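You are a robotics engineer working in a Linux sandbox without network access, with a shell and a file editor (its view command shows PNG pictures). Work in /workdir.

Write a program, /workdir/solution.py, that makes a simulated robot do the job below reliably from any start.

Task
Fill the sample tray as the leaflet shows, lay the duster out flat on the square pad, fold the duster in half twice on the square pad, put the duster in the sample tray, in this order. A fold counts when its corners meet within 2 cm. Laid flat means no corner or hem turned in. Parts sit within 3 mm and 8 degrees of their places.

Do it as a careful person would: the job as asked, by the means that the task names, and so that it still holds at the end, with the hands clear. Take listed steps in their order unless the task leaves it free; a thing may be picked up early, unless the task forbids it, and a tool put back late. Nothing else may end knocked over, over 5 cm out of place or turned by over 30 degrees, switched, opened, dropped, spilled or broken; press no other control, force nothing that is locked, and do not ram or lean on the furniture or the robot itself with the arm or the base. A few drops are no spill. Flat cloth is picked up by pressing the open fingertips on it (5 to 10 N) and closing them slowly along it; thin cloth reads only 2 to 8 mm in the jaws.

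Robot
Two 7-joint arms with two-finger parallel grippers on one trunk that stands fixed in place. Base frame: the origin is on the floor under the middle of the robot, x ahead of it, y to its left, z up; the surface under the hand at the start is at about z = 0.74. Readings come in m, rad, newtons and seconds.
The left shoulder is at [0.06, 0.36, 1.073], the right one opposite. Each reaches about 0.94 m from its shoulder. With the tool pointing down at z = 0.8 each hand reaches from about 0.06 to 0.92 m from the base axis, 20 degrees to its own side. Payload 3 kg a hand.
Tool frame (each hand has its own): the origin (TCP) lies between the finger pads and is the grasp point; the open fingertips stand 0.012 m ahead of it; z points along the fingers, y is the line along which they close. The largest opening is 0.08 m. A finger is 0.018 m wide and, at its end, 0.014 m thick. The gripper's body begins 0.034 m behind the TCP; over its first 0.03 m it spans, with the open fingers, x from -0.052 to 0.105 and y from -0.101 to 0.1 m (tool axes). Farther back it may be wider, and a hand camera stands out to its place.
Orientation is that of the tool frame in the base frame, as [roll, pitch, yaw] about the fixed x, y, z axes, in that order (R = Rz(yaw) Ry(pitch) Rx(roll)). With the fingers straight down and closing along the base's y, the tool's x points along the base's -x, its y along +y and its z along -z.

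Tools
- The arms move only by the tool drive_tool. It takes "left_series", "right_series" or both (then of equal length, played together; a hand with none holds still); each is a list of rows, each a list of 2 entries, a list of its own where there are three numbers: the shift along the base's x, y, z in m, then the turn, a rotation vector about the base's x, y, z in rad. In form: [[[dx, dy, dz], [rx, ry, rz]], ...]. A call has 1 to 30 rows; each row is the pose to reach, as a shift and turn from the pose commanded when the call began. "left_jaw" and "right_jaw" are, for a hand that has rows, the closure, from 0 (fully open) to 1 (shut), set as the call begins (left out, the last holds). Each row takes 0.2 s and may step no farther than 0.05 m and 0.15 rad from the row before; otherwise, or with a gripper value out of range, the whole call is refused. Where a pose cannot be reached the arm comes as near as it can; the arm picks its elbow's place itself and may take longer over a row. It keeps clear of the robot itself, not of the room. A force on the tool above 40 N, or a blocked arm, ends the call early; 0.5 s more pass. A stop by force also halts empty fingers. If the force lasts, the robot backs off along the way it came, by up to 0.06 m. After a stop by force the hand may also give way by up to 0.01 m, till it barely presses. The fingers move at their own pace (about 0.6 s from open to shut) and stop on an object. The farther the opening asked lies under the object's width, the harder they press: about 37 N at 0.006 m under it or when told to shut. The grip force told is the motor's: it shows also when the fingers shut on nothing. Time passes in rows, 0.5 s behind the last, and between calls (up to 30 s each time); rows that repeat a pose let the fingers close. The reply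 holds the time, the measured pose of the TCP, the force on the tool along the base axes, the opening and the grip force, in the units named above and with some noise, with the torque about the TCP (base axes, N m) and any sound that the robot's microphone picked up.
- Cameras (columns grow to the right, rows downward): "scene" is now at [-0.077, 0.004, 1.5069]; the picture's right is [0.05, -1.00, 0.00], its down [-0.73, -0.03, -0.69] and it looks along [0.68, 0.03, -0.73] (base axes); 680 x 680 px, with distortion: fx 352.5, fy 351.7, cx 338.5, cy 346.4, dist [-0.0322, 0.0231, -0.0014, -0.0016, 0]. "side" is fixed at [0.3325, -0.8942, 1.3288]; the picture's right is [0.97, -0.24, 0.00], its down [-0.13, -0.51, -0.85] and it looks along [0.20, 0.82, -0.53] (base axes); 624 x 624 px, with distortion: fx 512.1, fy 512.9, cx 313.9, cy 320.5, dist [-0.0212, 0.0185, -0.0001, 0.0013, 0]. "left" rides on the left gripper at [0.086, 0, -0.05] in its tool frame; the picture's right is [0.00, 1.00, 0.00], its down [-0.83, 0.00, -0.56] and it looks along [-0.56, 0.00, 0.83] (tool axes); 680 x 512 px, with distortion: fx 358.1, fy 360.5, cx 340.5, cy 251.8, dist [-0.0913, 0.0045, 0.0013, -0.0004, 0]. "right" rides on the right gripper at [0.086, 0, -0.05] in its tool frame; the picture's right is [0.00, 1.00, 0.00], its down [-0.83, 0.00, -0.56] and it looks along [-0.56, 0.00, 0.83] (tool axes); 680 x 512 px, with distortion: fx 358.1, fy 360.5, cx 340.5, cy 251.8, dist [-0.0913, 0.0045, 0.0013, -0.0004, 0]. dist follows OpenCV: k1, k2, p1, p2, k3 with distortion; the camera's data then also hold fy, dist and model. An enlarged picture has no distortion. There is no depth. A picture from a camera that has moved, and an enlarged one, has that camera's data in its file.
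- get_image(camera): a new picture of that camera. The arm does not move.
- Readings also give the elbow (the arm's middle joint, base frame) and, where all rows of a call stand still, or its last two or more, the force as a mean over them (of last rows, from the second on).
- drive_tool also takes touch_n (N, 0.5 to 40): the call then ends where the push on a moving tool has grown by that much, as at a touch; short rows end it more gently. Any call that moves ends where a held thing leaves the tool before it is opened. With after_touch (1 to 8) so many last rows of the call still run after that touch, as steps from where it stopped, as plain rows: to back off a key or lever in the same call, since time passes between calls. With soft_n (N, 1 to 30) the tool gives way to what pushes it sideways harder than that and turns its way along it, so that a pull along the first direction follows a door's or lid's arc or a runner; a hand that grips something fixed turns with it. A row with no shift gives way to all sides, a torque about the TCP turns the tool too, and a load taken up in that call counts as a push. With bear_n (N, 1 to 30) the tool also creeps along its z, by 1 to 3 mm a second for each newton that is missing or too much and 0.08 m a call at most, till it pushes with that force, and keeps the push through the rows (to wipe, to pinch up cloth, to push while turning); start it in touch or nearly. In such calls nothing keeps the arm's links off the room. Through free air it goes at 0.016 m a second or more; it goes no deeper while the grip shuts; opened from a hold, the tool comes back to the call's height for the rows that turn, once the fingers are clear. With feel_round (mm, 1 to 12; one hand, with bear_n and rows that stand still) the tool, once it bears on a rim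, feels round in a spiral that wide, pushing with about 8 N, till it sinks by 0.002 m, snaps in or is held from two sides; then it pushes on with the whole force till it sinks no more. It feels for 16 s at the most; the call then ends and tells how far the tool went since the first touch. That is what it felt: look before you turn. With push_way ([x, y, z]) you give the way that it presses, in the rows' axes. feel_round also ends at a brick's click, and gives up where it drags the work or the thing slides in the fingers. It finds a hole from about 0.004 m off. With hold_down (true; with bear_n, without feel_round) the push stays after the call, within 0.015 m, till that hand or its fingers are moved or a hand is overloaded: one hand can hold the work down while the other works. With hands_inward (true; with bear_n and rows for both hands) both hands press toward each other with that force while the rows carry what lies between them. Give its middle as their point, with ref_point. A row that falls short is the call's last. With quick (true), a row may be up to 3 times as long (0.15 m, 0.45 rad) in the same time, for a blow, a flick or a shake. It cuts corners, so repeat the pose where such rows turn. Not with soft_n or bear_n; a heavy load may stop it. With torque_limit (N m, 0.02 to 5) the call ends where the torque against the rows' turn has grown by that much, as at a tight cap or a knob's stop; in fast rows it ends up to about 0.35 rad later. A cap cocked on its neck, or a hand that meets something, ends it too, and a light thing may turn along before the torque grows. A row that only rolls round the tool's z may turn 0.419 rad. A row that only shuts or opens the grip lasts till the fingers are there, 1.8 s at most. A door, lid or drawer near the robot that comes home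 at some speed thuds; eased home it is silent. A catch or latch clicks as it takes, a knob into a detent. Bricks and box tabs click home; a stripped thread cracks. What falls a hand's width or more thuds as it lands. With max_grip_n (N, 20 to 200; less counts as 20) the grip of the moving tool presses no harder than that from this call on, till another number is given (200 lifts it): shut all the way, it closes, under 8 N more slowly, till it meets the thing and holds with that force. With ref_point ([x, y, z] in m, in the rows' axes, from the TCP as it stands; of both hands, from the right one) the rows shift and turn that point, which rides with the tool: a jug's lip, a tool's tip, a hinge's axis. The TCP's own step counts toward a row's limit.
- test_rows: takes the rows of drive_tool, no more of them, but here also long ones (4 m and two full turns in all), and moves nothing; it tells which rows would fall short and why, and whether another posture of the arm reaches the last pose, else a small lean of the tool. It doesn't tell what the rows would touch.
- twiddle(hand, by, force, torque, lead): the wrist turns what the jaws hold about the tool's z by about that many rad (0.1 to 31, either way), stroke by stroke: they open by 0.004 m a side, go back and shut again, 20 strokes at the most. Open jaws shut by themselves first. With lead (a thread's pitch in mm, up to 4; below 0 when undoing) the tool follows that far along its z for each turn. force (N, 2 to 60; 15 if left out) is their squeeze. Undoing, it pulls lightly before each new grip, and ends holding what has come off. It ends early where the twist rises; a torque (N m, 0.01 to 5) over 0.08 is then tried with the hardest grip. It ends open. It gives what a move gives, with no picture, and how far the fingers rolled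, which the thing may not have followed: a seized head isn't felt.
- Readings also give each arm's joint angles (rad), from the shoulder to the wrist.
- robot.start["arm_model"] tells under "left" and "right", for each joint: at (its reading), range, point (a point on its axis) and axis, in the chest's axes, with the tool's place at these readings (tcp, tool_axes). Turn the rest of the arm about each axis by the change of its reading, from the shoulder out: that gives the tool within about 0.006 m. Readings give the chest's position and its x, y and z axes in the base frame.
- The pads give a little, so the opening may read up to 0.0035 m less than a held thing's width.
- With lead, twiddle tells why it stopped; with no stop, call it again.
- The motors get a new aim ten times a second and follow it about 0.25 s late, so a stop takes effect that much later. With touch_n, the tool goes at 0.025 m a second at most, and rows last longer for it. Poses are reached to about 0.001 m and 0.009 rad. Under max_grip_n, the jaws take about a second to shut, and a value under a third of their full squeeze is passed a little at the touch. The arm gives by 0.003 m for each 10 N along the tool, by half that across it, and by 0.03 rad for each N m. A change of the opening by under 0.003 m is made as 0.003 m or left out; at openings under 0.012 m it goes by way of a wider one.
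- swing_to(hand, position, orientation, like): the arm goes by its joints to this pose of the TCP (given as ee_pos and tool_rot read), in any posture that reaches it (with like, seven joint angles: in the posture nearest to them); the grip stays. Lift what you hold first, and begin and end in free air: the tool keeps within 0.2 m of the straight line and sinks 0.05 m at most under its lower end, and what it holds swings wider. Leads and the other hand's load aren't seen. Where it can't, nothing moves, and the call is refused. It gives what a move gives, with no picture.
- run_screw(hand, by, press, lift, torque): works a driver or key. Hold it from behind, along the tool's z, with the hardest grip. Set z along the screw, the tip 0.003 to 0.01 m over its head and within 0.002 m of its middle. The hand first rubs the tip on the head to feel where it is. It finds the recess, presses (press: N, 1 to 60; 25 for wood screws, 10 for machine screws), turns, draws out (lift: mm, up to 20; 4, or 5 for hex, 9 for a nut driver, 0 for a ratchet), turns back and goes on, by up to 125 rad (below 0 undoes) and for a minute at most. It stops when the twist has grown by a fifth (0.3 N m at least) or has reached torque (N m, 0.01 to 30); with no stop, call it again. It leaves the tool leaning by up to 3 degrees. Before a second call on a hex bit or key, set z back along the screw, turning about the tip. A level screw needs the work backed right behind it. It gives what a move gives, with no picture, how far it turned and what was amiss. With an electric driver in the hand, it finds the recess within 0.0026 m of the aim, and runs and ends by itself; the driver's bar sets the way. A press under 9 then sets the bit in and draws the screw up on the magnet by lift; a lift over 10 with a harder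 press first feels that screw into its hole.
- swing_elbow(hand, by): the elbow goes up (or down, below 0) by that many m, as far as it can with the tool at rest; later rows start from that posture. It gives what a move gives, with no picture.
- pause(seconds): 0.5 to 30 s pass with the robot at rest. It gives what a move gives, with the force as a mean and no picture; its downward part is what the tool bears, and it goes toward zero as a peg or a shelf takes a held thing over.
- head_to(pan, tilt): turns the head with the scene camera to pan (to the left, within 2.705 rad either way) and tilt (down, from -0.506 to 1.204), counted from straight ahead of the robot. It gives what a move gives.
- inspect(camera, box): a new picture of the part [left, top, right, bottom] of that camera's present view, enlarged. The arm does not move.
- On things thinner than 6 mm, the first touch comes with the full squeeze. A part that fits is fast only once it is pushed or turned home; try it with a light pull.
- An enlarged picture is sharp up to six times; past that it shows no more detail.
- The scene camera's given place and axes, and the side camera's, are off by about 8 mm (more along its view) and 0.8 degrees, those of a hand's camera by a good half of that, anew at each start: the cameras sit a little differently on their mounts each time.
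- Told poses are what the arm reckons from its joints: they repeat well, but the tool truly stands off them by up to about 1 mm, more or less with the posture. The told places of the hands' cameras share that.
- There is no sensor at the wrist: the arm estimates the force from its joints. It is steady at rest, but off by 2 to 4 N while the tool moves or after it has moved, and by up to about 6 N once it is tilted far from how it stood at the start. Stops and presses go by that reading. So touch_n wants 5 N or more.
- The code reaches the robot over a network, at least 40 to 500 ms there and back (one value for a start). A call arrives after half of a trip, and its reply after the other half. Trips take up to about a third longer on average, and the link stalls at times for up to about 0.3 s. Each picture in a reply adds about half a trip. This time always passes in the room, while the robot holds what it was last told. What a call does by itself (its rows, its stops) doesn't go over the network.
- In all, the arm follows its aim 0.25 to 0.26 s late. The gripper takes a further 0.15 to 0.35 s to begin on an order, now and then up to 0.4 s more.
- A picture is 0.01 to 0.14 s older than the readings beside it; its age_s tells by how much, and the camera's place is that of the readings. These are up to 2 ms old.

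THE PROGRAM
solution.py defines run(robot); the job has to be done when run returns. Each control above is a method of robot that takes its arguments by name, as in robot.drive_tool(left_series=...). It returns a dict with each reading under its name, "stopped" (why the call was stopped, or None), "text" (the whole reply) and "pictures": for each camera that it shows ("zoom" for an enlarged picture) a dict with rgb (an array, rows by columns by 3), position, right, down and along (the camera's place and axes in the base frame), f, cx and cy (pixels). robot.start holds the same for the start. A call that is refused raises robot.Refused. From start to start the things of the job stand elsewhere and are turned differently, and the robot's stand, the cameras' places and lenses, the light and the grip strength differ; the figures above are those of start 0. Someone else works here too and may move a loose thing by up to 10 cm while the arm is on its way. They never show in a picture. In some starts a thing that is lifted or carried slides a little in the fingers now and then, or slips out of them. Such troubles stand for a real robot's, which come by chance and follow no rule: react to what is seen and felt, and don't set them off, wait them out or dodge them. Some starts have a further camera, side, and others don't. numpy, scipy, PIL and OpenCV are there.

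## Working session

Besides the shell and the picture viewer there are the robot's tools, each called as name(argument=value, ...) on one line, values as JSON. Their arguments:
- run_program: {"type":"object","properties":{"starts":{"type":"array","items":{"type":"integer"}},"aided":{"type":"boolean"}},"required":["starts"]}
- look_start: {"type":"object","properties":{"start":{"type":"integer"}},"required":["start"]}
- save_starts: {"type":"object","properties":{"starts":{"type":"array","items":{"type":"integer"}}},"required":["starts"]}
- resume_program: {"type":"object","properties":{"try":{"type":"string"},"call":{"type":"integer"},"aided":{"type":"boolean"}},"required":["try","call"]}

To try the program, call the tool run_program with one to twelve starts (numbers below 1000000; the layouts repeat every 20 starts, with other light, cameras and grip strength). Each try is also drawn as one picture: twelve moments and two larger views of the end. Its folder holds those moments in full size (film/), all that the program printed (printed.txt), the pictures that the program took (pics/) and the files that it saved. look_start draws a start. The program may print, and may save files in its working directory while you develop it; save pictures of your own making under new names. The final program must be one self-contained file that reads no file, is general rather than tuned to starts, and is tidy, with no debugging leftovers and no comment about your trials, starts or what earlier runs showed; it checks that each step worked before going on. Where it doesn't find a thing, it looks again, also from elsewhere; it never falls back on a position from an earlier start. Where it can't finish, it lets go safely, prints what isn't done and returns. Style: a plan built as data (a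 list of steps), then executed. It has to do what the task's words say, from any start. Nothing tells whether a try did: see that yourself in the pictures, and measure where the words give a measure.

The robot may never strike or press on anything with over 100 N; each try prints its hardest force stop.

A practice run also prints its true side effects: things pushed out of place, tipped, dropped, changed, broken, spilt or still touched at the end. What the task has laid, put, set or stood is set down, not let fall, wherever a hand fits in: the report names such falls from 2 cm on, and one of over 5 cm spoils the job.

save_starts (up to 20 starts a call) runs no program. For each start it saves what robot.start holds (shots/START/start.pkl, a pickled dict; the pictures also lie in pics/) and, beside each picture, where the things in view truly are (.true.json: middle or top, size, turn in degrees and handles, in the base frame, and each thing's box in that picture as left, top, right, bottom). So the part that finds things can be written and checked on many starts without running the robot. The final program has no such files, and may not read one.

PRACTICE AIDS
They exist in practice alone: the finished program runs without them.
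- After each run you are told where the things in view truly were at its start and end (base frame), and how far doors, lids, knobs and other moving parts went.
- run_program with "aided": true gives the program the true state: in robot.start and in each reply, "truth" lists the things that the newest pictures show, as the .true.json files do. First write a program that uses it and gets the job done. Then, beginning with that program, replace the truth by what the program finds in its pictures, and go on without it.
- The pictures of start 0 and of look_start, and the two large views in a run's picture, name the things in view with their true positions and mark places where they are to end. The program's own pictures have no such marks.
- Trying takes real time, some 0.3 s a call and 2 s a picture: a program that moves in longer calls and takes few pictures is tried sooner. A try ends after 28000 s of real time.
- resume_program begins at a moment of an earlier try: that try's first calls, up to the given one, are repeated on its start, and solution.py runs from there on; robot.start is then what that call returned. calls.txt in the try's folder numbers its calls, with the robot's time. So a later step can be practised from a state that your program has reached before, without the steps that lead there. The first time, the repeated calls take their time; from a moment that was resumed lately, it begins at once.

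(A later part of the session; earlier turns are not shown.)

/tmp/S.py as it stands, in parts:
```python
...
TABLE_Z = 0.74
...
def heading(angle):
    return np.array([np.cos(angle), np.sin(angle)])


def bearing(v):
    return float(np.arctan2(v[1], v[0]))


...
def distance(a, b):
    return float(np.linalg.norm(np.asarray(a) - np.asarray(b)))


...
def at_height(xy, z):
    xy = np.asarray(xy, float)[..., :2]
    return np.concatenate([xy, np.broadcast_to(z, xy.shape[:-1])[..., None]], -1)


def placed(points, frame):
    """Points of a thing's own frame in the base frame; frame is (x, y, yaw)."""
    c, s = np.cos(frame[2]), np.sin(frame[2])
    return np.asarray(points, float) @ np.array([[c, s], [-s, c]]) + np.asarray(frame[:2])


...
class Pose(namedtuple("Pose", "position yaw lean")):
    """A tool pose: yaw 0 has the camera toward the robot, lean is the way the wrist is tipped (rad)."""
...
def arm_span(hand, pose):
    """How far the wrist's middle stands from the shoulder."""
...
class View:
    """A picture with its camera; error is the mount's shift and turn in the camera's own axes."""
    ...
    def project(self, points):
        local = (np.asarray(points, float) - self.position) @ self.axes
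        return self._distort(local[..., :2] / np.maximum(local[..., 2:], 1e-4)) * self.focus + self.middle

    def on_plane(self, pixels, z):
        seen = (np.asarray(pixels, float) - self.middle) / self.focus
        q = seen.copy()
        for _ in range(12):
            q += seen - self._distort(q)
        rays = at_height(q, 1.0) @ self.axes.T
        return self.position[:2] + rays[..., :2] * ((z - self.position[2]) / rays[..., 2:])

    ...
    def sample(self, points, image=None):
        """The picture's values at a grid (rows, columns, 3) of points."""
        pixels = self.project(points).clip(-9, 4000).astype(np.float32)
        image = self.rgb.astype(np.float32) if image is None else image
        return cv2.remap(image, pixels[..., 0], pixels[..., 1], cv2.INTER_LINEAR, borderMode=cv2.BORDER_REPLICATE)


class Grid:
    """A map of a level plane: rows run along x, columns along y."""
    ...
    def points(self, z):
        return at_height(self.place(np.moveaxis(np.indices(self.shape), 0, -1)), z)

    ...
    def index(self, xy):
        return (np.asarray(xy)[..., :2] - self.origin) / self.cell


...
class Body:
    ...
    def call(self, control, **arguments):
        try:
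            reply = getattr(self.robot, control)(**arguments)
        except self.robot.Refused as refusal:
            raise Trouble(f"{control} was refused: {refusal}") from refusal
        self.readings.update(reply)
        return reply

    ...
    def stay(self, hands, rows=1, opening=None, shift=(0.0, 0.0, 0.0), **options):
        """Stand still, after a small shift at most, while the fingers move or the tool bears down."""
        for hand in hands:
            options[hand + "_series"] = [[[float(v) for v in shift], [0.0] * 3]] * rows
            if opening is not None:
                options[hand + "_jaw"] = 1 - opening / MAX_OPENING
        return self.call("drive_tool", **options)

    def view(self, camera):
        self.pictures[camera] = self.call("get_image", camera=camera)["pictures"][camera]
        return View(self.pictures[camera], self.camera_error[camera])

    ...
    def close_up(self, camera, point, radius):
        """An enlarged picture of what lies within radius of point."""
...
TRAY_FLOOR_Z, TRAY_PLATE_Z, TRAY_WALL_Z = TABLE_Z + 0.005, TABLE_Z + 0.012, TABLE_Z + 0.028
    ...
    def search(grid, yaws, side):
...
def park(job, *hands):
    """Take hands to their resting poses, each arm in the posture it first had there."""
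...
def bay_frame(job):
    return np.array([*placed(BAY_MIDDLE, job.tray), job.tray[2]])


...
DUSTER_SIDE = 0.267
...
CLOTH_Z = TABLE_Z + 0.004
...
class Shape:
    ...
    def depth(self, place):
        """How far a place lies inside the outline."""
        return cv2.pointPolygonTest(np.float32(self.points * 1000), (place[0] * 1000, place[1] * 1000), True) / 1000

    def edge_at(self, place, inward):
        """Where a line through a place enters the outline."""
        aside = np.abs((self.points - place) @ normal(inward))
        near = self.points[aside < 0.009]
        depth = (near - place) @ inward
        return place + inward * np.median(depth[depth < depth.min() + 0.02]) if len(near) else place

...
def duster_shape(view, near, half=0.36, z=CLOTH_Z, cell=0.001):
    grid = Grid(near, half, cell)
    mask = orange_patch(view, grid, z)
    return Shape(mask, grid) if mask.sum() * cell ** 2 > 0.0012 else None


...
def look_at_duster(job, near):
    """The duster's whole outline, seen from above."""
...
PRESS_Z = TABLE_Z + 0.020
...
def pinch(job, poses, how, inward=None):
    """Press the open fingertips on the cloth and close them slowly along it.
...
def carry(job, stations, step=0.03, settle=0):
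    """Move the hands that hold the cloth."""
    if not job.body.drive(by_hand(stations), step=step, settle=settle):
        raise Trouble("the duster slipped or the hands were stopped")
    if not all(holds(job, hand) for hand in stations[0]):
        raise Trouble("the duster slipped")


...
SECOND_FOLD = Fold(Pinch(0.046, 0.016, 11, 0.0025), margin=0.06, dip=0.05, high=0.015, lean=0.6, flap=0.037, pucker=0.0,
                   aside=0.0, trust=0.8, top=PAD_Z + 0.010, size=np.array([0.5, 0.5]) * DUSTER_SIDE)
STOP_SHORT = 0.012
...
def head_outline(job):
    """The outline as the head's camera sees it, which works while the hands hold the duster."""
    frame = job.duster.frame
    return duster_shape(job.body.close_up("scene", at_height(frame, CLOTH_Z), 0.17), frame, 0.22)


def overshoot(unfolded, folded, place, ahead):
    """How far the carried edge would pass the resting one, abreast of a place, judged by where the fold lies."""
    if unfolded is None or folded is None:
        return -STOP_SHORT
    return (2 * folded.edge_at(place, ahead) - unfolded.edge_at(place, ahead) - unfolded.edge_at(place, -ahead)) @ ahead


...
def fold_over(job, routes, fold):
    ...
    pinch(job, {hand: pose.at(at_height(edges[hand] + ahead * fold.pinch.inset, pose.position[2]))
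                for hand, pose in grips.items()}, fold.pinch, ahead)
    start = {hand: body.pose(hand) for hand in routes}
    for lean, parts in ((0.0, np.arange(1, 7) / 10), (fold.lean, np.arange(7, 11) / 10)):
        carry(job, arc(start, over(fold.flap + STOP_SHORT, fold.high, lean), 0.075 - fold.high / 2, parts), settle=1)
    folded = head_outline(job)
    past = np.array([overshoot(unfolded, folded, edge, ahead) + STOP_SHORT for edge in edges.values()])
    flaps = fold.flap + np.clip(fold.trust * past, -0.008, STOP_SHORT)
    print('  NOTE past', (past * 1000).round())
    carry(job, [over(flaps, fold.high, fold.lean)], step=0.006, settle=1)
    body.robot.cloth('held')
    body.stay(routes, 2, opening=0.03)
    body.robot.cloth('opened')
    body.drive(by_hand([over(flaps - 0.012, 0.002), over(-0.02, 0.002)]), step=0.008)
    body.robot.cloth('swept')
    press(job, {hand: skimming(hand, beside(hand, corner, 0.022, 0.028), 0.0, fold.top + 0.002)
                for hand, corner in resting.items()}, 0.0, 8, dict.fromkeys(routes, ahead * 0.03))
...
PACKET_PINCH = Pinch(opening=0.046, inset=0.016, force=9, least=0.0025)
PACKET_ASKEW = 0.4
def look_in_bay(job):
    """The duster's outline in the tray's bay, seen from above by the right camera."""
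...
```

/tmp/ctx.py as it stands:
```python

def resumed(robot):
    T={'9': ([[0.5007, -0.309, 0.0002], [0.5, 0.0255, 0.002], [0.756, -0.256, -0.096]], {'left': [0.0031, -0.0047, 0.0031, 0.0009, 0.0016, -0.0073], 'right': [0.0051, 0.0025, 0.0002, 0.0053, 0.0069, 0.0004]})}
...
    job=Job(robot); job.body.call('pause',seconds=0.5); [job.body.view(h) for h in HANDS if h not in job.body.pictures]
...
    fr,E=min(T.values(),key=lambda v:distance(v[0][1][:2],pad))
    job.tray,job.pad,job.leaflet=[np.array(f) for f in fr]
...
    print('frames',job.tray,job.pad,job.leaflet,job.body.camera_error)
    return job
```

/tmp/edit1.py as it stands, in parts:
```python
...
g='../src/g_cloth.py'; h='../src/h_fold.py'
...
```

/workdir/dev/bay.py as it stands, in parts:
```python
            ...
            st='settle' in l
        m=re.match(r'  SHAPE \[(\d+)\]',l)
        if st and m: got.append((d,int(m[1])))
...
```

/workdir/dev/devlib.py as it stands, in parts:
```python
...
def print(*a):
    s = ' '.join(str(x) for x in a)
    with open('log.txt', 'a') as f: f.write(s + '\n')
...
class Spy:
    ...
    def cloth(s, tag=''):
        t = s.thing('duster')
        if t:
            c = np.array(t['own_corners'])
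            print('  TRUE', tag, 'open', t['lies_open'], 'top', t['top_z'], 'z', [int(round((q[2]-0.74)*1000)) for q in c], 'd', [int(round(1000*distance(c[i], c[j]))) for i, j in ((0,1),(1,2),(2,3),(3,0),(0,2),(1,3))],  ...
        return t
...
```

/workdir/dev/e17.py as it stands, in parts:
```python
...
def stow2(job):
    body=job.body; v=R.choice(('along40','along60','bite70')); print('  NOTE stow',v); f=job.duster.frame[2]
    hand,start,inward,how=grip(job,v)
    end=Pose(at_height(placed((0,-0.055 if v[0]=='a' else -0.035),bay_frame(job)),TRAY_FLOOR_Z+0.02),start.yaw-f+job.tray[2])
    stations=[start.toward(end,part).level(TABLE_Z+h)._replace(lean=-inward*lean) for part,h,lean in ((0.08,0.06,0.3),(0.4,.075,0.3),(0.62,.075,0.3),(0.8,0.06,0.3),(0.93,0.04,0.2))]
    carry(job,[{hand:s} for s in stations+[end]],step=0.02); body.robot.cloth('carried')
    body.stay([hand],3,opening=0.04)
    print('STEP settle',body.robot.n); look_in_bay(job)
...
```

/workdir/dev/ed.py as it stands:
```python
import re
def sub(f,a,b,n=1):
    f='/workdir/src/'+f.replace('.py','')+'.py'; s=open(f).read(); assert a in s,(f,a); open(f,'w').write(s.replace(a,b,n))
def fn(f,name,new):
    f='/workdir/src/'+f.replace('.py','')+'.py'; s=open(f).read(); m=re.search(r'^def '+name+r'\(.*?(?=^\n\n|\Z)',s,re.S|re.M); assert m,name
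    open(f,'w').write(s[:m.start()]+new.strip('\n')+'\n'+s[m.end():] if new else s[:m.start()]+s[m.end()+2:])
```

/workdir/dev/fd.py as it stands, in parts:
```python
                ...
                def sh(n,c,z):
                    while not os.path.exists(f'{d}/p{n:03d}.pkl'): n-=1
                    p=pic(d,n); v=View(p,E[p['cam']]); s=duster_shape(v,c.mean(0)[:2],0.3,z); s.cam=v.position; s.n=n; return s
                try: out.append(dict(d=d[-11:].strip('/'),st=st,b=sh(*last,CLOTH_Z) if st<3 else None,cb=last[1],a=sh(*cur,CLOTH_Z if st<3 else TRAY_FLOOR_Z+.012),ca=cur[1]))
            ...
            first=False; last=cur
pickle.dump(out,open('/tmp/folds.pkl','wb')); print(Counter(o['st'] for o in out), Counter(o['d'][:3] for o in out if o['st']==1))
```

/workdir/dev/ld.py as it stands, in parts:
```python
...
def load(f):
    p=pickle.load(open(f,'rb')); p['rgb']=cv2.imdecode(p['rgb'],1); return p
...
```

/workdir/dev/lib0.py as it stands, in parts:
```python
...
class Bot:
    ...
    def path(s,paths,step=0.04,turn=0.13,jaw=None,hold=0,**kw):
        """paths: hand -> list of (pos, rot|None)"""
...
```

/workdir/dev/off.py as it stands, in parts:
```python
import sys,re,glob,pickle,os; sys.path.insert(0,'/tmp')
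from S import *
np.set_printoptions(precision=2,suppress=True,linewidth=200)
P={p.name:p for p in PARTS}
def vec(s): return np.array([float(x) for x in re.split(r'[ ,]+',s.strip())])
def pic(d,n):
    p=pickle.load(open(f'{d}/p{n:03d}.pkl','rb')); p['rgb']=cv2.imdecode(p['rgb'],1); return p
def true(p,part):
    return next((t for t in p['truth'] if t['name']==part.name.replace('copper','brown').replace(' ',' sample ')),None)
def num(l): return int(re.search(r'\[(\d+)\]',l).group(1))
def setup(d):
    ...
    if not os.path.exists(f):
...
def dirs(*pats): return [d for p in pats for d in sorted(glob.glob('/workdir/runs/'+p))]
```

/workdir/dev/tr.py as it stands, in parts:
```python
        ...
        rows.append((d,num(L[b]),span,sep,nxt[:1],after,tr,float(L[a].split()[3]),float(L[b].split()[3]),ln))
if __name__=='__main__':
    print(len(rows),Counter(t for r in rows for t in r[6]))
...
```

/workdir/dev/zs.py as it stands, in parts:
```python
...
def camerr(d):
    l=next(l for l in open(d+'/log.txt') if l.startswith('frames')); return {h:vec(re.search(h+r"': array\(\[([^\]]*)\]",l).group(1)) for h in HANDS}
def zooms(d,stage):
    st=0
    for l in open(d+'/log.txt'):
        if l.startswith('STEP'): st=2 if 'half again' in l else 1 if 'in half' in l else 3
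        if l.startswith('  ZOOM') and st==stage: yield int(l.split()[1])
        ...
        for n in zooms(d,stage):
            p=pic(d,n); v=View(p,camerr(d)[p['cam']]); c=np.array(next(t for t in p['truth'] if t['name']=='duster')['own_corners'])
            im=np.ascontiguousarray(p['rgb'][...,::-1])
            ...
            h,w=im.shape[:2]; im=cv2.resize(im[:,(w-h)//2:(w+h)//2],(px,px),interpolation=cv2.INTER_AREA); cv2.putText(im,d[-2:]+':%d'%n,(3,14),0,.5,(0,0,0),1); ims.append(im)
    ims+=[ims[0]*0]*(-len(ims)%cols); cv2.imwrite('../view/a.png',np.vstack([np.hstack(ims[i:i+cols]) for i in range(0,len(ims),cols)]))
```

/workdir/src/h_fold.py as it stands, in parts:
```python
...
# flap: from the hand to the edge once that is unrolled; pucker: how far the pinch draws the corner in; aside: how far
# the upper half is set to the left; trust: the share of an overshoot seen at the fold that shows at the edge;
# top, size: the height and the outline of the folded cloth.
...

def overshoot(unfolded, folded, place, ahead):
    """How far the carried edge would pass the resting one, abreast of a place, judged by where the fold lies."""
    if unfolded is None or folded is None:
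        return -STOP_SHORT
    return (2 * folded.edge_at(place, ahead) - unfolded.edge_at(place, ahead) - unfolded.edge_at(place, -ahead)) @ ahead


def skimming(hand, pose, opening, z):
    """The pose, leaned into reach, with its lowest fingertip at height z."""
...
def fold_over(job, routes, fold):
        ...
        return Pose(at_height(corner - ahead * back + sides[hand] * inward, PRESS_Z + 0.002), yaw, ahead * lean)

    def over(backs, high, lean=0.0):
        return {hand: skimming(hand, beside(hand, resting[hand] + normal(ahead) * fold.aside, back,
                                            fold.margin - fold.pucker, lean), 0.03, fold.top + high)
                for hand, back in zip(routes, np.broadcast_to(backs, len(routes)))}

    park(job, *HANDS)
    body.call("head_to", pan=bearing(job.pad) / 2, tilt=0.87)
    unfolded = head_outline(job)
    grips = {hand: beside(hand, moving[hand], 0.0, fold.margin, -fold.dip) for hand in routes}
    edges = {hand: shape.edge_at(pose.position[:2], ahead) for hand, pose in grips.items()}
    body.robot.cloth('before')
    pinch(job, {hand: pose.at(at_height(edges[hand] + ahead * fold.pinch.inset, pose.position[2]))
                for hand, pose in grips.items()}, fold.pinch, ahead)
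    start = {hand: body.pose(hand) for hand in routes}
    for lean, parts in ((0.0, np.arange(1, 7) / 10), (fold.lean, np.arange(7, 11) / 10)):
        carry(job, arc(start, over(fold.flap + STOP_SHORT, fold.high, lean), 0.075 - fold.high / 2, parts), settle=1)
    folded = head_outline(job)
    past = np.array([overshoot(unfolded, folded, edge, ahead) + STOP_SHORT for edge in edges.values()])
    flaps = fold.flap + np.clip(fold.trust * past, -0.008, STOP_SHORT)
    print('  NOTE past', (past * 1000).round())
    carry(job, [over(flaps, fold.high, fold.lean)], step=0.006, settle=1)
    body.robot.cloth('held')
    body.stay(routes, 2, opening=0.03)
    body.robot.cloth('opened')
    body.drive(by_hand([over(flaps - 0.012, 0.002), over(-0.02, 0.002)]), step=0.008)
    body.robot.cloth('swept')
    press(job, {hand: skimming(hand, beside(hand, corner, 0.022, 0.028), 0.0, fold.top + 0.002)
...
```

```bash
cd /workdir/dev; cat > bay2.py <<'E'
# every look in the bay (first of each settle), with the variant
from off import *
from zs import camerr
out=[]
for d in dirs(*sys.argv[3:]):
    L=open(d+'/log.txt').read().split('\n'); v=''; st=0
    for l in L:
        if 'NOTE stow' in l: v=l.split()[-1]
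        if l.startswith('STEP'): st='settle' in l and re.search(sys.argv[2],v) is not None
        m=re.match(r'  SHAPE \[(\d+)\]',l)
        if st and m:
            st=0; n=int(m[1]); p=pic(d,n); w=View(p,camerr(d)[p['cam']]); c=np.array(next(t for t in p['truth'] if t['name']=='duster')['own_corners']); z=TRAY_FLOOR_Z+.012
            s=duster_shape(w,c.mean(0)[:2],.3,z); g=Grid(s.frame,.11,.001); im=np.ascontiguousarray(w.sample(g.points(z)).astype(np.uint8)[...,::-1])
            for q in c: cv2.circle(im,tuple(int(x) for x in g.index(q)[::-1]),2,(255,0,0),1)
            im=np.ascontiguousarray(im[::-1,::-1]); cv2.putText(im,d.split('start')[1]+':%d %s h%.0f'%(n,v,1000*max(distance(a[:2],b[:2]) for a in c for b in c)),(3,14),0,.45,(0,255,255),1); out.append(im)
cols=int(sys.argv[1]); out+=[out[0]*0]*(-len(out)%cols); cv2.imwrite('../view/a.png',np.vstack([np.hstack(out[i:i+cols]) for i in range(0,len(out),cols)]))
E
python bay2.py 7 '^(bite|along|$)' '064*' '061*'; python rel.py '064*' | grep -vE "^ +(before|pinched|opened|swept|held|carried) |NOTE (trail|span|hem|undone|stow)|CAP|SystemError" | awk '/==/{printf "\n%s",$2; n=0; next} /flat/{printf "\n   "; sub(/ +flat/,""); n=0} {if(n<9)printf " |%s",$0; if($1=="P")n=9}' | sed 's/  */ /g; s/NOTE //g' | cut -c1-330
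```

```text
064_start100
 | 69 F sides 262 267 257 258 diag 368 370 z 15 3 6 14 | past [12. 13.] | S (0,-8,z5/20) (-7,3,z10/12) len 259,247 | beyond 12 | past [-93.] | P h9 d10 (2,0,13) (4,3,6) (-1,-3,6) (-5,0,6)
064_start102
 | 119 F sides 263 258 257 264 diag 378 358 z 7 4 13 14 | past [32. 8.] | S (11,-4,z5/9) (6,-3,z10/6) len 261,259 | beyond 9 | past [-28.] | P h19 d19 (1,6,8) (-8,5,6) (0,-4,5) (7,-6,8)
 | 414 F sides 265 261 258 263 diag 373 367 z 5 9 9 16 | past [35. 11.] | S (-8,7,z8/7) (-2,7,z6/4) len 259,259 | beyond 5 | past [-29.] 
064_start103
 | 115 F sides 260 264 266 264 diag 371 374 z 3 12 5 3 | past [14. 13.] | S (1,7,z18/9) (-8,6,z18/5) len 261,263 | beyond 17 | strict says no | past [-28.] | P h19 d22 (0,9,7) (-2,6,18) (2,-10,3) (-1,-5,6)
064_start104
 | 128 F sides 261 262 261 265 diag 378 363 z 9 8 11 3 | past [3. 2.] | S (5,2,z7/3) (1,8,z12/9) len 256,262 | beyond 8 | past [5.] | P h4 d12 (2,1,5) (0,0,12) (0,-1,15) (-2,0,3)
 | 321 F sides 261 262 261 260 diag 365 373 z 3 5 3 10 | past [12. 9.] | S (0,-1,z4/8) (5,-5,z4/19) len 260,256 | beyond 15 | strict says no | past [-1.] | P h11 d13 (0,-2,3) (4,-3,15) (-4,5,8) (0,1,3)
064_start105
 | 391 F sides 266 258 255 256 diag 371 361 z 12 5 15 15 | past [125. 11.] | S (-2,-2,z11/11) (-3,-1,z12/14) len 260,259 | beyond 5 | past [-56.] | P h17 d18 (0,12,15) (-1,-5,10) (3,-4,11) (-2,-2,14)
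064_start107
 | 96 F sides 266 265 258 264 diag 371 374 z 6 3 11 11 | past [14. 7.] | S (2,-2,z3/5) (-1,-5,z3/9) len 266,263 | beyond 4 | [139] t=277.8 drive_tool {'bear_n': 11, 'left_jaw': 1.0} Lx2 [0.7053, STOP | past [-23.] | P h23 d24 (2,-10,3) (0,4,20) (-2,12,10) (0,-6,3)
064_start108
 | 182 F sides 261 260 260 260 diag 373 363 z 10 10 10 3 | past [12. 9.] | S (49,-49,z10/11) (4,-5,z8/10) len 263,223 | beyond 6 | past [-2.] | P h58 d58 (12,8,10) (14,4,7) (10,12,5) (-36,-24,6)
064_start109
 | 98 F sides 266 265 259 258 diag 368 373 z 4 3 7 18 | past [27. 20.] | S (-7,-5,z3/14) (7,-6,z10/7) len 262,264 | beyond 9 | past [-2.] | P h12 d20 (-7,-4,23) (3,0,8) (-2,5,6) (5,-1,7)
064_start111
 | 335 F sides 265 259 259 259 diag 373 363 z 3 8 12 3 | past [16. 5.] | S (3,-8,z3/12) (8,-7,z3/4) len 259,259 | beyond 8 | past [-12.] | P h20 d24 (-6,5,17) (-6,2,13) (2,0,3) (10,-8,3)
064_start112
 | 262 F sides 254 255 265 264 diag 377 357 z 6 15 8 5 | past [65. 9.] | S (-4,12,z12/15) (-3,9,z8/8) len 258,255 | beyond 6 | past [-49.] | P h30 d30 (0,-3,6) (7,-17,14) (-1,10,11) (-5,10,9)
064_start114
 | 194 F sides 263 258 260 260 diag 371 366 z 3 14 3 15 | past [-133. 21.] | S (13,8,z3/8) (4,-6,z12/22) len 264,250 | beyond 13 | past [-49.] | P h27 d28 (5,-4,3) (0,8,21) (4,10,6) (-8,-14,5)
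064_start117
 | 199 F sides 265 259 260 260 diag 373 366 z 7 3 11 14 | past [-96. 10.] | S (11,2,z10/8) (-1,5,z13/11) len 265,263 | beyond 9 | past [-78.] | P h24 d24 (3,12,7) (1,-7,5) (2,-12,4) (-5,8,8)
 | 416 F sides 259 259 265 263 diag 376 363 z 3 13 3 3
```

View /workdir/view/a.png

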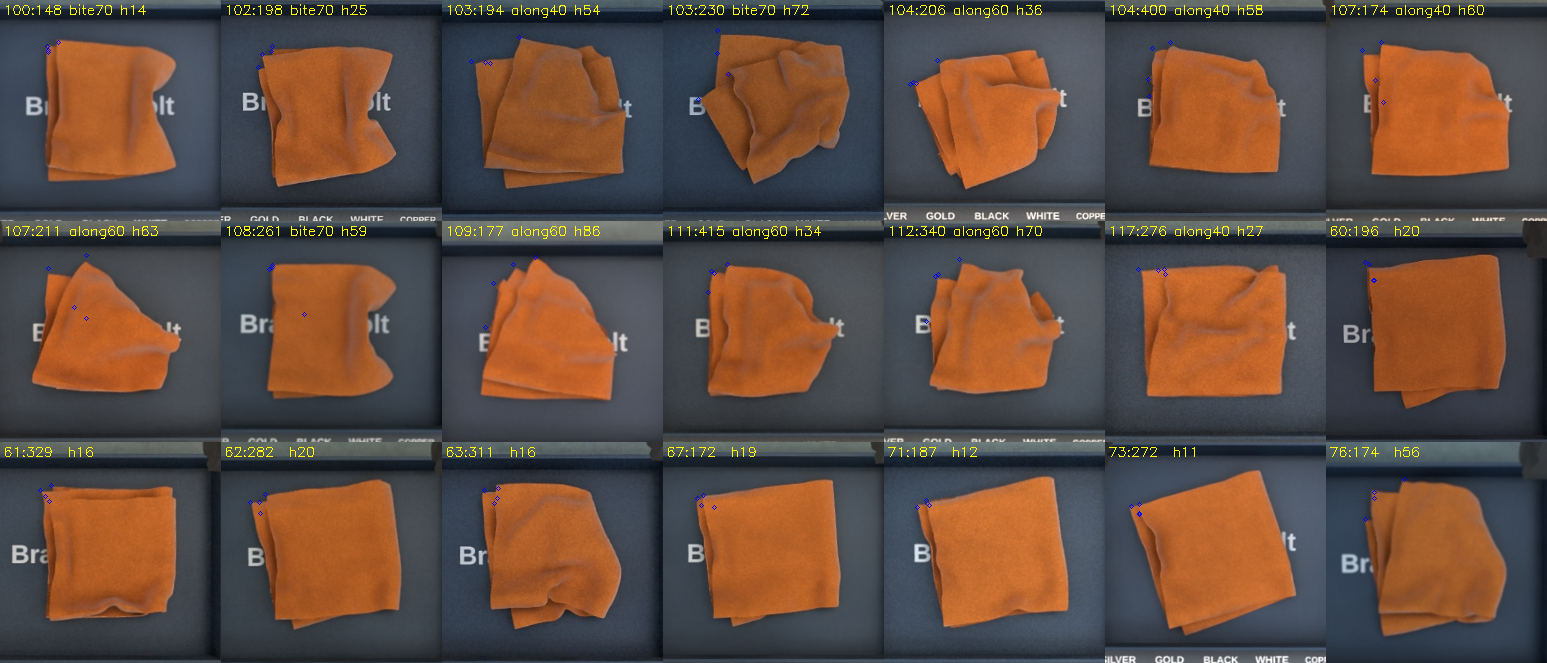

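```bash
cd /workdir/dev; cat > fh3.py <<'E'
from off import *
out=[]
for d in dirs(*sys.argv[2:]):
    L=open(d+'/log.txt').read().split('\n'); z=[]
    for l in L:
        if ' inspect ' in l: z.append(num(l))
        if 'NOTE past' in l and re.search(sys.argv[1],l):
            ims=[]
            for n in z[-2:]:
                p=pic(d,n); v=View(p); c=np.array(next(t for t in p['truth'] if t['name']=='duster')['own_corners']); m=(c.max(0)+c.min(0))[:2]/2 if not ims else m
                s=duster_shape(v,m,.22); g=Grid(m,.17,.0016); im=np.ascontiguousarray(v.sample(g.points(CLOTH_Z)).astype(np.uint8)[...,::-1])
                for q in s.points[::2]: cv2.circle(im,tuple(int(x) for x in g.index(q)[::-1]),0,(0,255,0),1)
                ims.append(im[::-1,::-1])
            im=np.ascontiguousarray(np.hstack(ims)); cv2.putText(im,d.split('start')[1]+l[11:],(3,205),0,.5,(0,0,0),1); out.append(im)
cols=3; out=out[:12]; out+=[out[0]*0]*(-len(out)%cols); cv2.imwrite('../view/a.png',np.vstack([np.hstack(out[i:i+cols]) for i in range(0,len(out),cols)]))
E
python fh3.py '[ \[-](\d\d\d|[2-9]\d)\.' '064_start10[0257]' '064_start11[247]'
```

```text
(no output)
```

View /workdir/view/a.png

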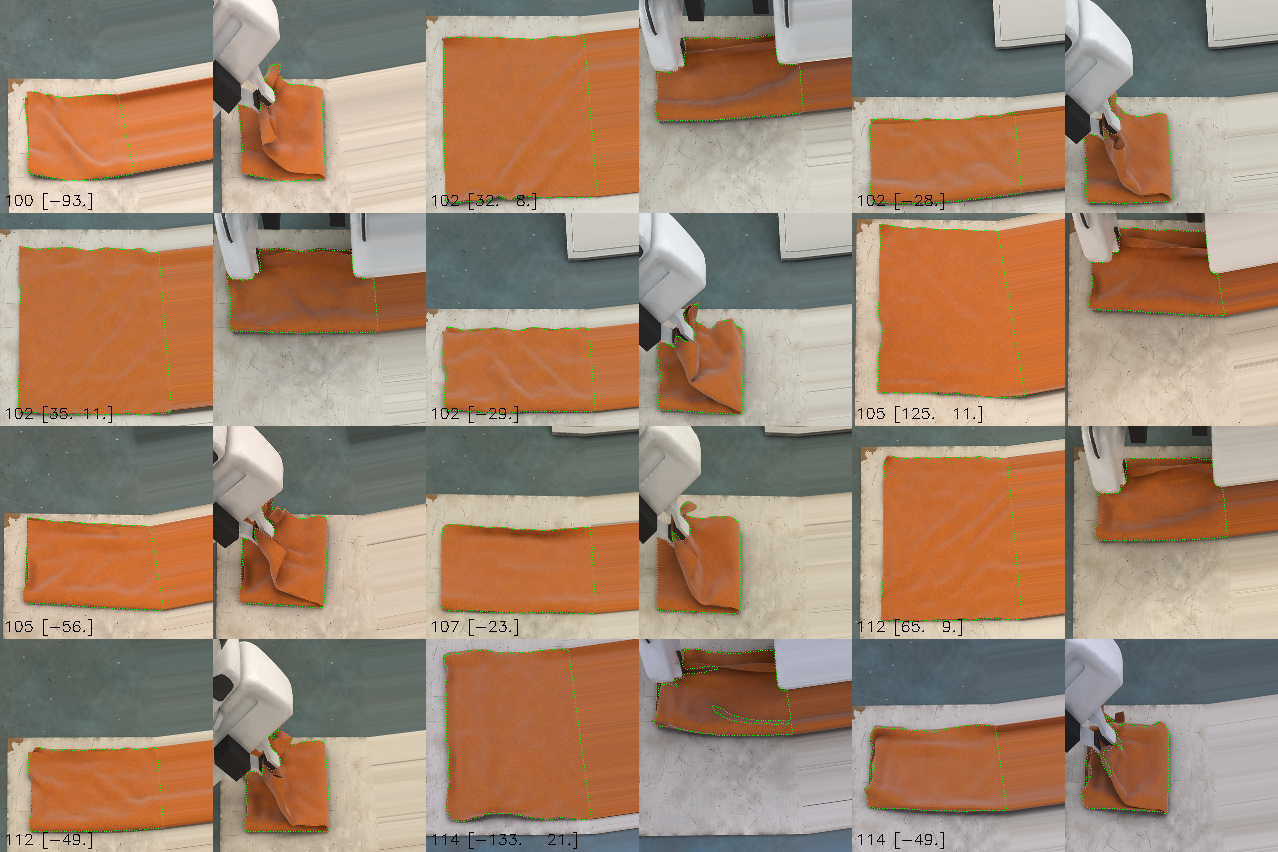

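```bash
cd /workdir/dev; python rel.py '064_start108' | grep -v "NOTE trail" | sed -n 2,9p | cut -c1-100; grep -n "SHAPE" ../runs/064_start108/log.txt | sed -n '/\[182\]/,+2p' | cut -c1-130; cat > strips.py <<'E'
# strips.py stage cols px globs: overhead look after each fold
from off import *
from zs import camerr
stage,cols,px=map(int,sys.argv[1:4]); out=[]
for d in dirs(*sys.argv[4:]):
    st=0
    for l in open(d+'/log.txt'):
        if l.startswith('STEP'): st=2 if 'half again' in l else 1 if 'in half' in l else 0
        if st==stage and l.startswith('  SHAPE'):
            st=0; n=num(l)
            while not os.path.exists(f'{d}/p{n:03d}.pkl'): n-=1
            p=pic(d,n); v=View(p,camerr(d)[p['cam']]); c=np.array(next(t for t in p['truth'] if t['name']=='duster')['own_corners']); s=duster_shape(v,c.mean(0)[:2],.3)
            half=np.array([.085,.15 if stage==1 else .085]); g=Grid(s.frame,half,2*half[1]/px); im=np.ascontiguousarray(v.sample(g.points(CLOTH_Z)).astype(np.uint8)[...,::-1])
            for q in c: cv2.circle(im,tuple(int(x) for x in g.index(v.on_plane(v.project(q),CLOTH_Z))[::-1]),2,(255,0,0),1)
            im=np.ascontiguousarray(im[::-1,::-1]); cv2.putText(im,d.split('start')[1]+':%d'%n,(px//2-30,im.shape[0]//2),0,.45,(0,0,0),1); out.append(im)
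out+=[out[0]*0]*(-len(out)%cols); cv2.imwrite('../view/a.png',np.vstack([np.hstack(out[i:i+cols]) for i in range(0,len(out),cols)]))
E
python strips.py 1 5 300 '064*'
```

```text
  flat 182 F sides 261 260 260 260 diag 373 363 z 10 10 10 3
   before F sides 261 260 260 260 diag 373 363 z 10 10 10 3
   NOTE past [12.  9.] 
   held S (61,-40,z10/15) (35,12,z10/42) len 261,210
   opened S (57,-47,z10/10) (6,1,z7/20) len 261,219
   swept S (47,-49,z10/14) (4,-5,z8/11) len 263,223
    S (49,-49,z10/11) (4,-5,z8/10) len 263,223
   NOTE beyond 6 
221:  SHAPE [182] t=336 0.961 size [264 269] sides [261 263 262 258] clean [0.8, 0.7, 0.8, 0.8] n5 [0.583 0.079 0.011]
259:  SHAPE [212] t=381 0.492 size [133 271] sides [130 267 131 268] clean [0.8, 0.8, 0.8, 0.8] n3 [0.647 0.081 0.015]
297:  SHAPE [241] t=430 0.254 size [137 137] sides [137 134 126 134] clean [0.9, 0.9, 0.6, 0.4] n4 [ 0.649  0.149 -0.   ]
```

View /workdir/view/a.png

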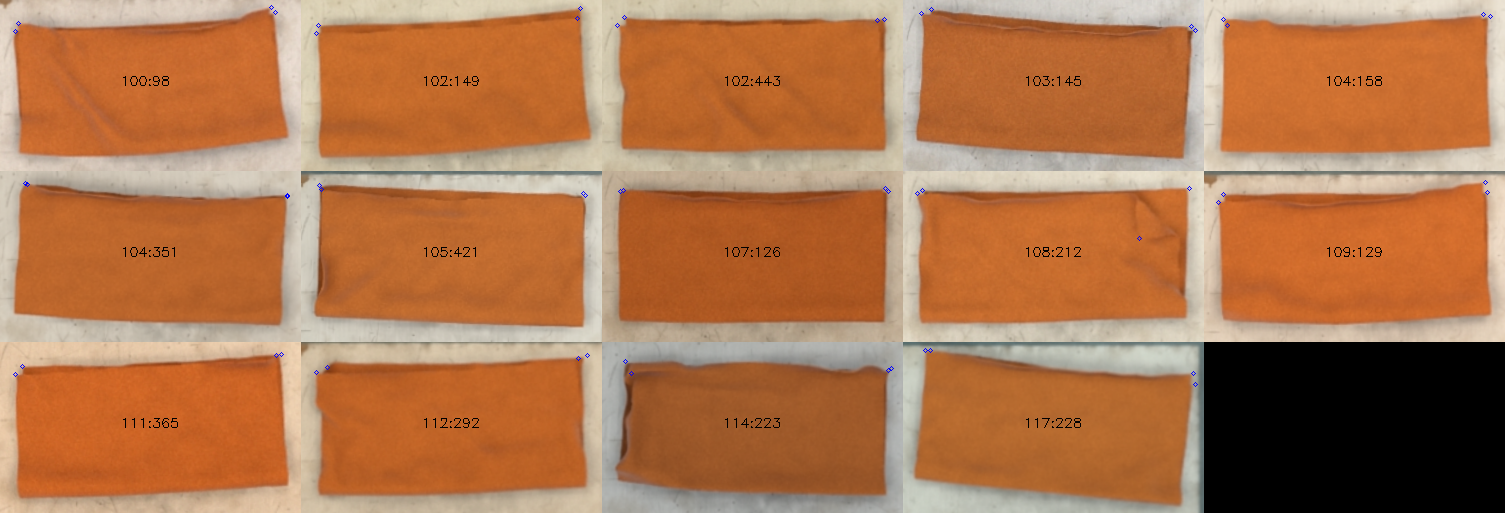

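```bash
cd /workdir/dev; sed -i 's/s.cam=v.position; s.n=n;/s.cam=v.position; s.n=n; s.view=v;/' fd.py; python fd.py '06[0124]*' '05[89]*' >/dev/null; cat > fv.py <<'E'
from off import *
D=pickle.load(open('/tmp/folds.pkl','rb'))
def crease(a,z,deep=.014,sig=1.5):
    g=Grid(a.frame,.16,.001); L=np.log(a.view.sample(g.points(z)).sum(-1)+10)
    m=cv2.fillPoly(np.zeros(g.shape,np.uint8),[np.int32(g.index(a.points)[:,::-1].round())],1); dep=ndimage.distance_transform_edt(m)*.001
    G=ndimage.gaussian_gradient_magnitude(L,sig); return G,dep,g
if __name__=='__main__':
 for st in map(int,sys.argv[1]):
  rows=[]
  for o in D:
    if o['st']!=st: continue
    b,a,c=o['b'],o['a'],o['ca']; H=np.linalg.norm(c[:,None,:2]-c[None,:,:2],axis=-1)
    h=H.max() if st>1 else np.sort(H,1)[:,1].max(); size=SECOND_FOLD.size*[1,2 if st==1 else 1]
    G,dep,g=crease(a,CLOTH_Z if st<3 else TRAY_FLOOR_Z+.012); P=g.points(0)[...,:2]
    nearc=np.min([np.linalg.norm(P-a.tips[i].place,axis=-1) for i in ((1,2) if st==1 else (2,))],0)<.075
    e=[np.sort(G[(dep>d)&nearc])[-40]*1000 for d in (.012,.018,.024)]
    rows.append((round(h*1000),o['d'].replace('_start',' ')[-6:],'out %.0f'%(1000*max(-b.depth(p) for p in a.points)) if b else '',*(2000*a.half).round().astype(int),'e%.0f,%.0f,%.0f'%tuple(e)))
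  print(st); print(' | '.join(' '.join(map(str,r)) for r in sorted(rows,key=lambda r:r[0])))
E
python fv.py 12
```

```text
1
3 061 60 out 4 134 268 e19,13,10 | 3 64 105 out 5 134 270 e12,10,9 | 4 061 63 out 6 130 269 e13,9,8 | 4 061 71 out 5 133 269 e16,12,9 | 4 061 73 out 7 135 270 e17,9,8 | 4 062 70 out 3 134 266 e12,11,8 | 4 062 84 out 4 134 270 e15,13,11 | 5 062 93 out 4 132 267 e16,12,11 | 5 64 107 out 4 134 269 e14,12,9 | 6 062 65 out 4 132 267 e11,10,9 | 6 062 96 out 6 131 271 e20,12,8 | 7 64 104 out 16 133 269 e16,9,8 | 8 061 62 out 6 135 271 e15,13,11 | 8 061 69 out 12 133 270 e13,11,10 | 8 062 69 out 10 134 270 e14,13,11 | 8 64 100 out 12 140 271 e29,14,13 | 8 64 104 out 8 136 271 e11,10,7 | 9 062 87 out 8 135 271 e17,11,8 | 9 64 109 out 9 137 272 e18,12,9 | 10 062 81 out 12 134 271 e10,9,8 | 10 64 103 out 18 134 271 e27,18,11 | 11 061 67 out 8 134 272 e13,13,12 | 11 062 82 out 5 135 271 e16,14,10 | 11 64 102 out 6 133 267 e11,10,9 | 11 64 111 out 8 136 274 e19,13,11 | 11 64 117 out 9 131 268 e10,8,7 | 12 062 81 out 18 137 272 e16,10,8 | 12 64 102 out 8 136 272 e10,10,9 | 13 64 112 out 6 136 271 e24,10,10 | 14 061 61 out 15 136 267 e14,13,12 | 14 062 87 out 12 136 270 e19,18,10 | 15 062 93 out 17 134 268 e13,11,11 | 15 64 114 out 14 131 270 e19,15,11 | 16 061 69 out 17 137 270 e13,11,10 | 20 061 76 out 16 139 267 e12,9,8 | 20 062 91 out 25 141 270 e24,18,17 | 23 062 96 out 28 142 270 e12,11,9 | 69 64 108 out 6 133 270 e39,33,25
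2
4 64 104 out 7 136 135 e16,14,10 | 9 062 69 out 10 140 136 e16,13,11 | 9 062 84 out 4 138 136 e51,30,17 | 9 64 100 out 11 139 138 e12,10,9 | 10 062 82 out 5 137 135 e18,17,8 | 11 64 104 out 8 137 138 e13,11,8 | 12 062 87 out 11 140 142 e16,12,10 | 12 64 109 out 5 137 136 e21,17,12 | 13 061 63 out 16 140 142 e51,12,10 | 13 062 93 out 6 135 136 e95,20,16 | 14 062 70 out 14 138 137 e21,16,15 | 14 062 93 out 6 134 136 e106,19,17 | 15 061 73 out 21 143 145 e16,13,9 | 15 062 81 out 4 138 137 e44,17,11 | 16 062 96 out 8 139 136 e63,14,14 | 16 058 9 out 13 141 143 e67,25,20 | 16 059 9 out 10 139 143 e29,25,15 | 17 061 71 out 19 138 145 e12,11,8 | 17 64 105 out 13 139 141 e21,18,12 | 18 061 62 out 15 141 143 e23,14,11 | 18 062 65 out 8 135 139 e44,15,12 | 19 64 102 out 9 137 138 e23,14,12 | 19 64 103 out 12 137 141 e18,17,11 | 20 061 69 out 16 139 145 e17,12,9 | 20 64 111 out 10 141 141 e27,16,13 | 22 061 60 out 26 150 148 e13,12,8 | 22 061 61 out 13 135 136 e48,15,11 | 23 061 67 out 17 137 144 e14,11,10 | 23 64 107 out 15 137 144 e19,15,10 | 24 64 117 out 16 134 141 e13,10,7 | 27 64 114 out 38 136 141 e21,15,12 | 28 062 87 out 9 144 141 e90,23,15 | 30 64 112 out 15 141 140 e15,9,9 | 42 061 76 out 20 154 138 e56,29,12 | 48 062 91 out 18 151 139 e50,33,20 | 58 64 108 out 6 137 136 e11,10,9
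```

```bash
cd /workdir/dev; cat rs.sh xlib.py; cat > /tmp/edit2.py <<'E'
from ed import *
sub('h_fold','''    body.call("head_to", pan=bearing(job.pad) / 2, tilt=0.87)
    unfolded = head_outline(job)
''','''    body.call("head_to", pan=0.0, tilt=0.87)
    body.view("scene")
    unfolded = head_outline(job)
''')
fn('h_fold','overshoot','''def overshoot(unfolded, folded, place, ahead):
    """How far the carried edge would pass the resting one, abreast of a place, judged by the fold; None if unseen."""
    if unfolded is None or folded is None:
        return None
    first, last = (unfolded.edge_at(place, way) @ ahead for way in (ahead, -ahead))
    past = 2 * folded.edge_at(place, ahead) @ ahead - first - last
    return past if abs(last - first - DUSTER_SIDE) < 0.02 and abs(past) < 0.04 else None
''')
sub('h_fold','''    past = np.array([overshoot(unfolded, folded, edge, ahead) + STOP_SHORT for edge in edges.values()])
''','''    past = np.array([overshoot(unfolded, folded, edge, ahead) or -STOP_SHORT for edge in edges.values()]) + STOP_SHORT
''')
E
PYTHONPATH=. python /tmp/edit2.py; grep -n "STEP" ../runs/064_start{100,107,109,104}/log.txt | grep -E "put|half" | cut -c9-80 | head -24; grep -c "" ../runs/064_start100/calls.txt;  grep head_to ../runs/064_start100/log.txt | head -3
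```

```text
#!/bin/bash
# rs.sh "run_dirs" experiment.py
cd /workdir; rm -rf /tmp/var; mkdir -p /tmp/var; chmod 777 /tmp/var; python dev/ctx.py $1 > /tmp/ctx.py; cat src/*.py dev/devlib.py dev/xlib.py /tmp/ctx.py $2 > solution.py; python -c "import solution"; date +%T
def steps(job,*fs):
    for f in fs:
        print('STEP',f.__name__)
        try: f(job)
        except Trouble as t: print('TROUBLE',t); lay_aside(job)
064_start100/log.txt:86:STEP fold the duster in half 69
064_start100/log.txt:124:STEP fold the duster in half again 98
064_start100/log.txt:164:STEP put 128
064_start107/log.txt:118:STEP fold the duster in half 96
064_start107/log.txt:159:STEP fold the duster in half again 128
064_start107/log.txt:199:STEP put 157
064_start107/log.txt:223:STEP put 174
064_start107/log.txt:249:STEP put 193
064_start109/log.txt:120:STEP fold the duster in half 98
064_start109/log.txt:160:STEP fold the duster in half again 129
064_start109/log.txt:199:STEP put 158
064_start104/log.txt:158:STEP fold the duster in half 128
064_start104/log.txt:197:STEP fold the duster in half again 158
064_start104/log.txt:236:STEP put 187
064_start104/log.txt:402:STEP fold the duster in half 321
064_start104/log.txt:442:STEP fold the duster in half again 351
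064_start104/log.txt:482:STEP put 381
352
   [2] t=4.3 head_to {'pan': 0.0, 'tilt': 0.87}
   [25] t=57.3 head_to {'pan': 0.0, 'tilt': 0.87}
   [71] t=175.3 head_to {'pan': 0.18, 'tilt': 0.87}
```

```bash
cd /workdir/dev; cat ctx.py; cat > x.py <<'E'
def stow3(job,turn=.5,high=.06,pics=True):
    body, shape, bay = job.body, job.duster, bay_frame(job)
    inward = heading(shape.frame[2] + np.pi / 2 - PACKET_ASKEW)
    place = shape.edge_at(placed(0.012 - shape.half, shape.frame), inward) + inward * PACKET_PINCH.inset
    start = Pose(at_height(place, PRESS_Z + 0.003), shape.frame[2] - PACKET_ASKEW, -inward * 0.05)
    st=[Pose(at_height(placed((x,y),bay),TABLE_Z+h),bay[2]-PACKET_ASKEW+t,-Y*lean) for x,y,h,t,lean in
        ((-.05,.30,.045,turn*.3,.3),(-.025,.19,high,turn,.3),(-.02,.12,high,turn,.3),(-.02,.05,high,turn,.3),(-.025,-.015,.045,turn*.4,.2),(-.04,-.065,.024,-.2,0))]
    hand, other = ("right", "left") if arm_span("right", start) < 0.71 else ("left", "right")
    park(job, other)
    pinch(job, {hand: start}, PACKET_PINCH, inward)
    body.robot.cloth('pinched'); body.view('scene')
    for s in st:
        carry(job, [{hand: s}], step=0.02); body.robot.cloth('carried')
        if pics: body.close_up('scene',s.position+[0,.06,-.04],.15)
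    body.stay([hand], 3, opening=0.04)
@dev
def run(robot):
    job=resumed(robot); look_at_duster(job,job.pad[:2]); print('STEP put'); stow3(job); print('STEP settle'); look_in_bay(job)
E
grep -n "def " /tmp/ctx.py; python ctx.py 064_start100 | head -20
```

```text
import sys,re
T={}
for r in sys.argv[1:]:
  L=open(f'/workdir/runs/{r}/log.txt').read().split('\n')
  for l in L:
    if l.startswith('frames'):
        fr=[[float(x) for x in v.split()] for v in re.findall(r"\[([^\]]*)\]",l)[:3]]
        E={h:[float(x) for x in v.split(',')] for h,v in re.findall(r"'(left|right)': array\(\[([^\]]*)\]",l)}
        T[r.split('start')[1]]=(fr,E); break
print(f'''
def resumed(robot):
    T={T}
    robot.start=dict(robot.start); robot.start.setdefault('pictures',{{}})
    job=Job(robot); job.body.call('pause',seconds=0.5); [job.body.view(h) for h in HANDS if h not in job.body.pictures]
    th={{t['name']:t for t in robot.truth}}; pad=np.array(th['square pad']['top'][:2])
    fr,E=min(T.values(),key=lambda v:distance(v[0][1][:2],pad))
    job.tray,job.pad,job.leaflet=[np.array(f) for f in fr]
    job.body.camera_error.update({{h:np.array(e) for h,e in E.items()}})
    print('frames',job.tray,job.pad,job.leaflet,job.body.camera_error)
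    return job
''')
2:def resumed(robot):

def resumed(robot):
    T={'100': ([[0.602, -0.1092, 0.0021], [0.6002, 0.2258, 0.0004], [0.86, -0.14, 0.0611]], {'left': [0.0006, -0.0019, 0.0044, 0.0117, -0.0111, -0.0096], 'right': [-0.0004, -0.0016, 0.0029, 0.005, 0.0025, -0.0112]})}
    robot.start=dict(robot.start); robot.start.setdefault('pictures',{})
    job=Job(robot); job.body.call('pause',seconds=0.5); [job.body.view(h) for h in HANDS if h not in job.body.pictures]
    th={t['name']:t for t in robot.truth}; pad=np.array(th['square pad']['top'][:2])
    fr,E=min(T.values(),key=lambda v:distance(v[0][1][:2],pad))
    job.tray,job.pad,job.leaflet=[np.array(f) for f in fr]
    job.body.camera_error.update({h:np.array(e) for h,e in E.items()})
    print('frames',job.tray,job.pad,job.leaflet,job.body.camera_error)
    return job
```

```bash
cd /workdir; dev/rs.sh "064_start100" dev/x.py; cat > dev/zz.py <<'E'
# zz.py cols px globs: all scene zooms and the last look of runs
from off import *
cols,px=int(sys.argv[1]),int(sys.argv[2]); out=[]
for d in dirs(*sys.argv[3:]):
    L=open(d+'/log.txt').read().split('\n'); N=[num(l) for l in L if ' inspect ' in l][-cols+1:]+[num(l) for l in L if l.startswith('  SHAPE')][-1:]
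    for n in N:
        p=pic(d,n); im=p['rgb'][...,::-1]; h,w=im.shape[:2]; s=min(h,w); im=cv2.resize(im[(h-s)//2:(h+s)//2,(w-s)//2:(w+s)//2],(px,px),interpolation=cv2.INTER_AREA); cv2.putText(im,d[-12:]+':%d'%n,(3,14),0,.4,(0,255,255),1); out.append(im)
    out+=[out[0]*0]*(-len(out)%cols)
cv2.imwrite('../view/a.png',np.vstack([np.hstack(out[i:i+cols]) for i in range(0,len(out),cols)]))
E
```

```text
06:58:44
```

resume_program(try="064_start100", call=128, aided=true)

```text
start 100: the program ran to its end; ended at 347 s after 35 calls; force stops 0; side effects: none; picture: runs/065_start100/film.png
truly, at the start (base frame, m): gold sample reflector middle [0.425, -0.36, 0.754], turned -36.0 degrees; white sample reflector middle [0.524, -0.363, 0.754], turned -172.0 degrees; silver sample reflector middle [0.629, -0.298, 0.754], turned -92.0 degrees; brown sample reflector middle [0.779, -0.441, 0.754], turned -75.0 degrees; black sample reflector middle [0.79, -0.361, 0.754], turned -107.0 degrees; blue sample lens middle [0.815, -0.209, 0.751], turned 6.0 degrees; pink sample lens middle [0.667, -0.404, 0.751], turned 147.0 degrees; red sample lens middle [0.707, -0.334, 0.751], turned 170.0 degrees; purple sample lens middle [0.43, -0.475, 0.751], turned 30.0 degrees; yellow sample lens middle [0.508, -0.426, 0.751], turned 78.0 degrees; green sample lens middle [0.795, -0.297, 0.751], turned 84.0 degrees; duster middle [0.693, 0.518, 0.754], its own corners [[0.64, 0.593, 0.741], [0.629, 0.509, 0.741], [0.766, 0.445, 0.742], [0.812, 0.573, 0.741]], 36% lying open; square pad top [0.6, 0.225, 0.742], turned -90.0 degrees; sample tray top [0.666, -0.11, 0.745], turned -90.0 degrees; sample tray middle [0.6, -0.11, 0.754], turned -90.0 degrees
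truly, at the end (base frame, m): gold sample reflector middle [0.425, -0.36, 0.754], turned -36.0 degrees; white sample reflector middle [0.524, -0.363, 0.754], turned -172.0 degrees; silver sample reflector middle [0.629, -0.298, 0.754], turned -92.0 degrees; brown sample reflector middle [0.779, -0.441, 0.754], turned -75.0 degrees; black sample reflector middle [0.79, -0.361, 0.754], turned -107.0 degrees; blue sample lens middle [0.815, -0.209, 0.751], turned 6.0 degrees; pink sample lens middle [0.667, -0.404, 0.751], turned 147.0 degrees; red sample lens middle [0.707, -0.334, 0.751], turned 170.0 degrees; purple sample lens middle [0.43, -0.475, 0.751], turned 30.0 degrees; yellow sample lens middle [0.508, -0.426, 0.751], turned 78.0 degrees; green sample lens middle [0.795, -0.297, 0.751], turned 84.0 degrees; duster middle [0.673, -0.127, 0.752], its own corners [[0.725, -0.057, 0.758], [0.724, -0.051, 0.75], [0.717, -0.054, 0.751], [0.714, -0.051, 0.75]], 23% lying open; square pad top [0.6, 0.225, 0.742], turned -90.0 degrees; sample tray top [0.667, -0.11, 0.745], turned -90.0 degrees; sample tray middle [0.6, -0.11, 0.754], turned -90.0 degrees; sample tray leaflet middle [0.958, -0.135, 0.873], turned -86.0 degrees
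```

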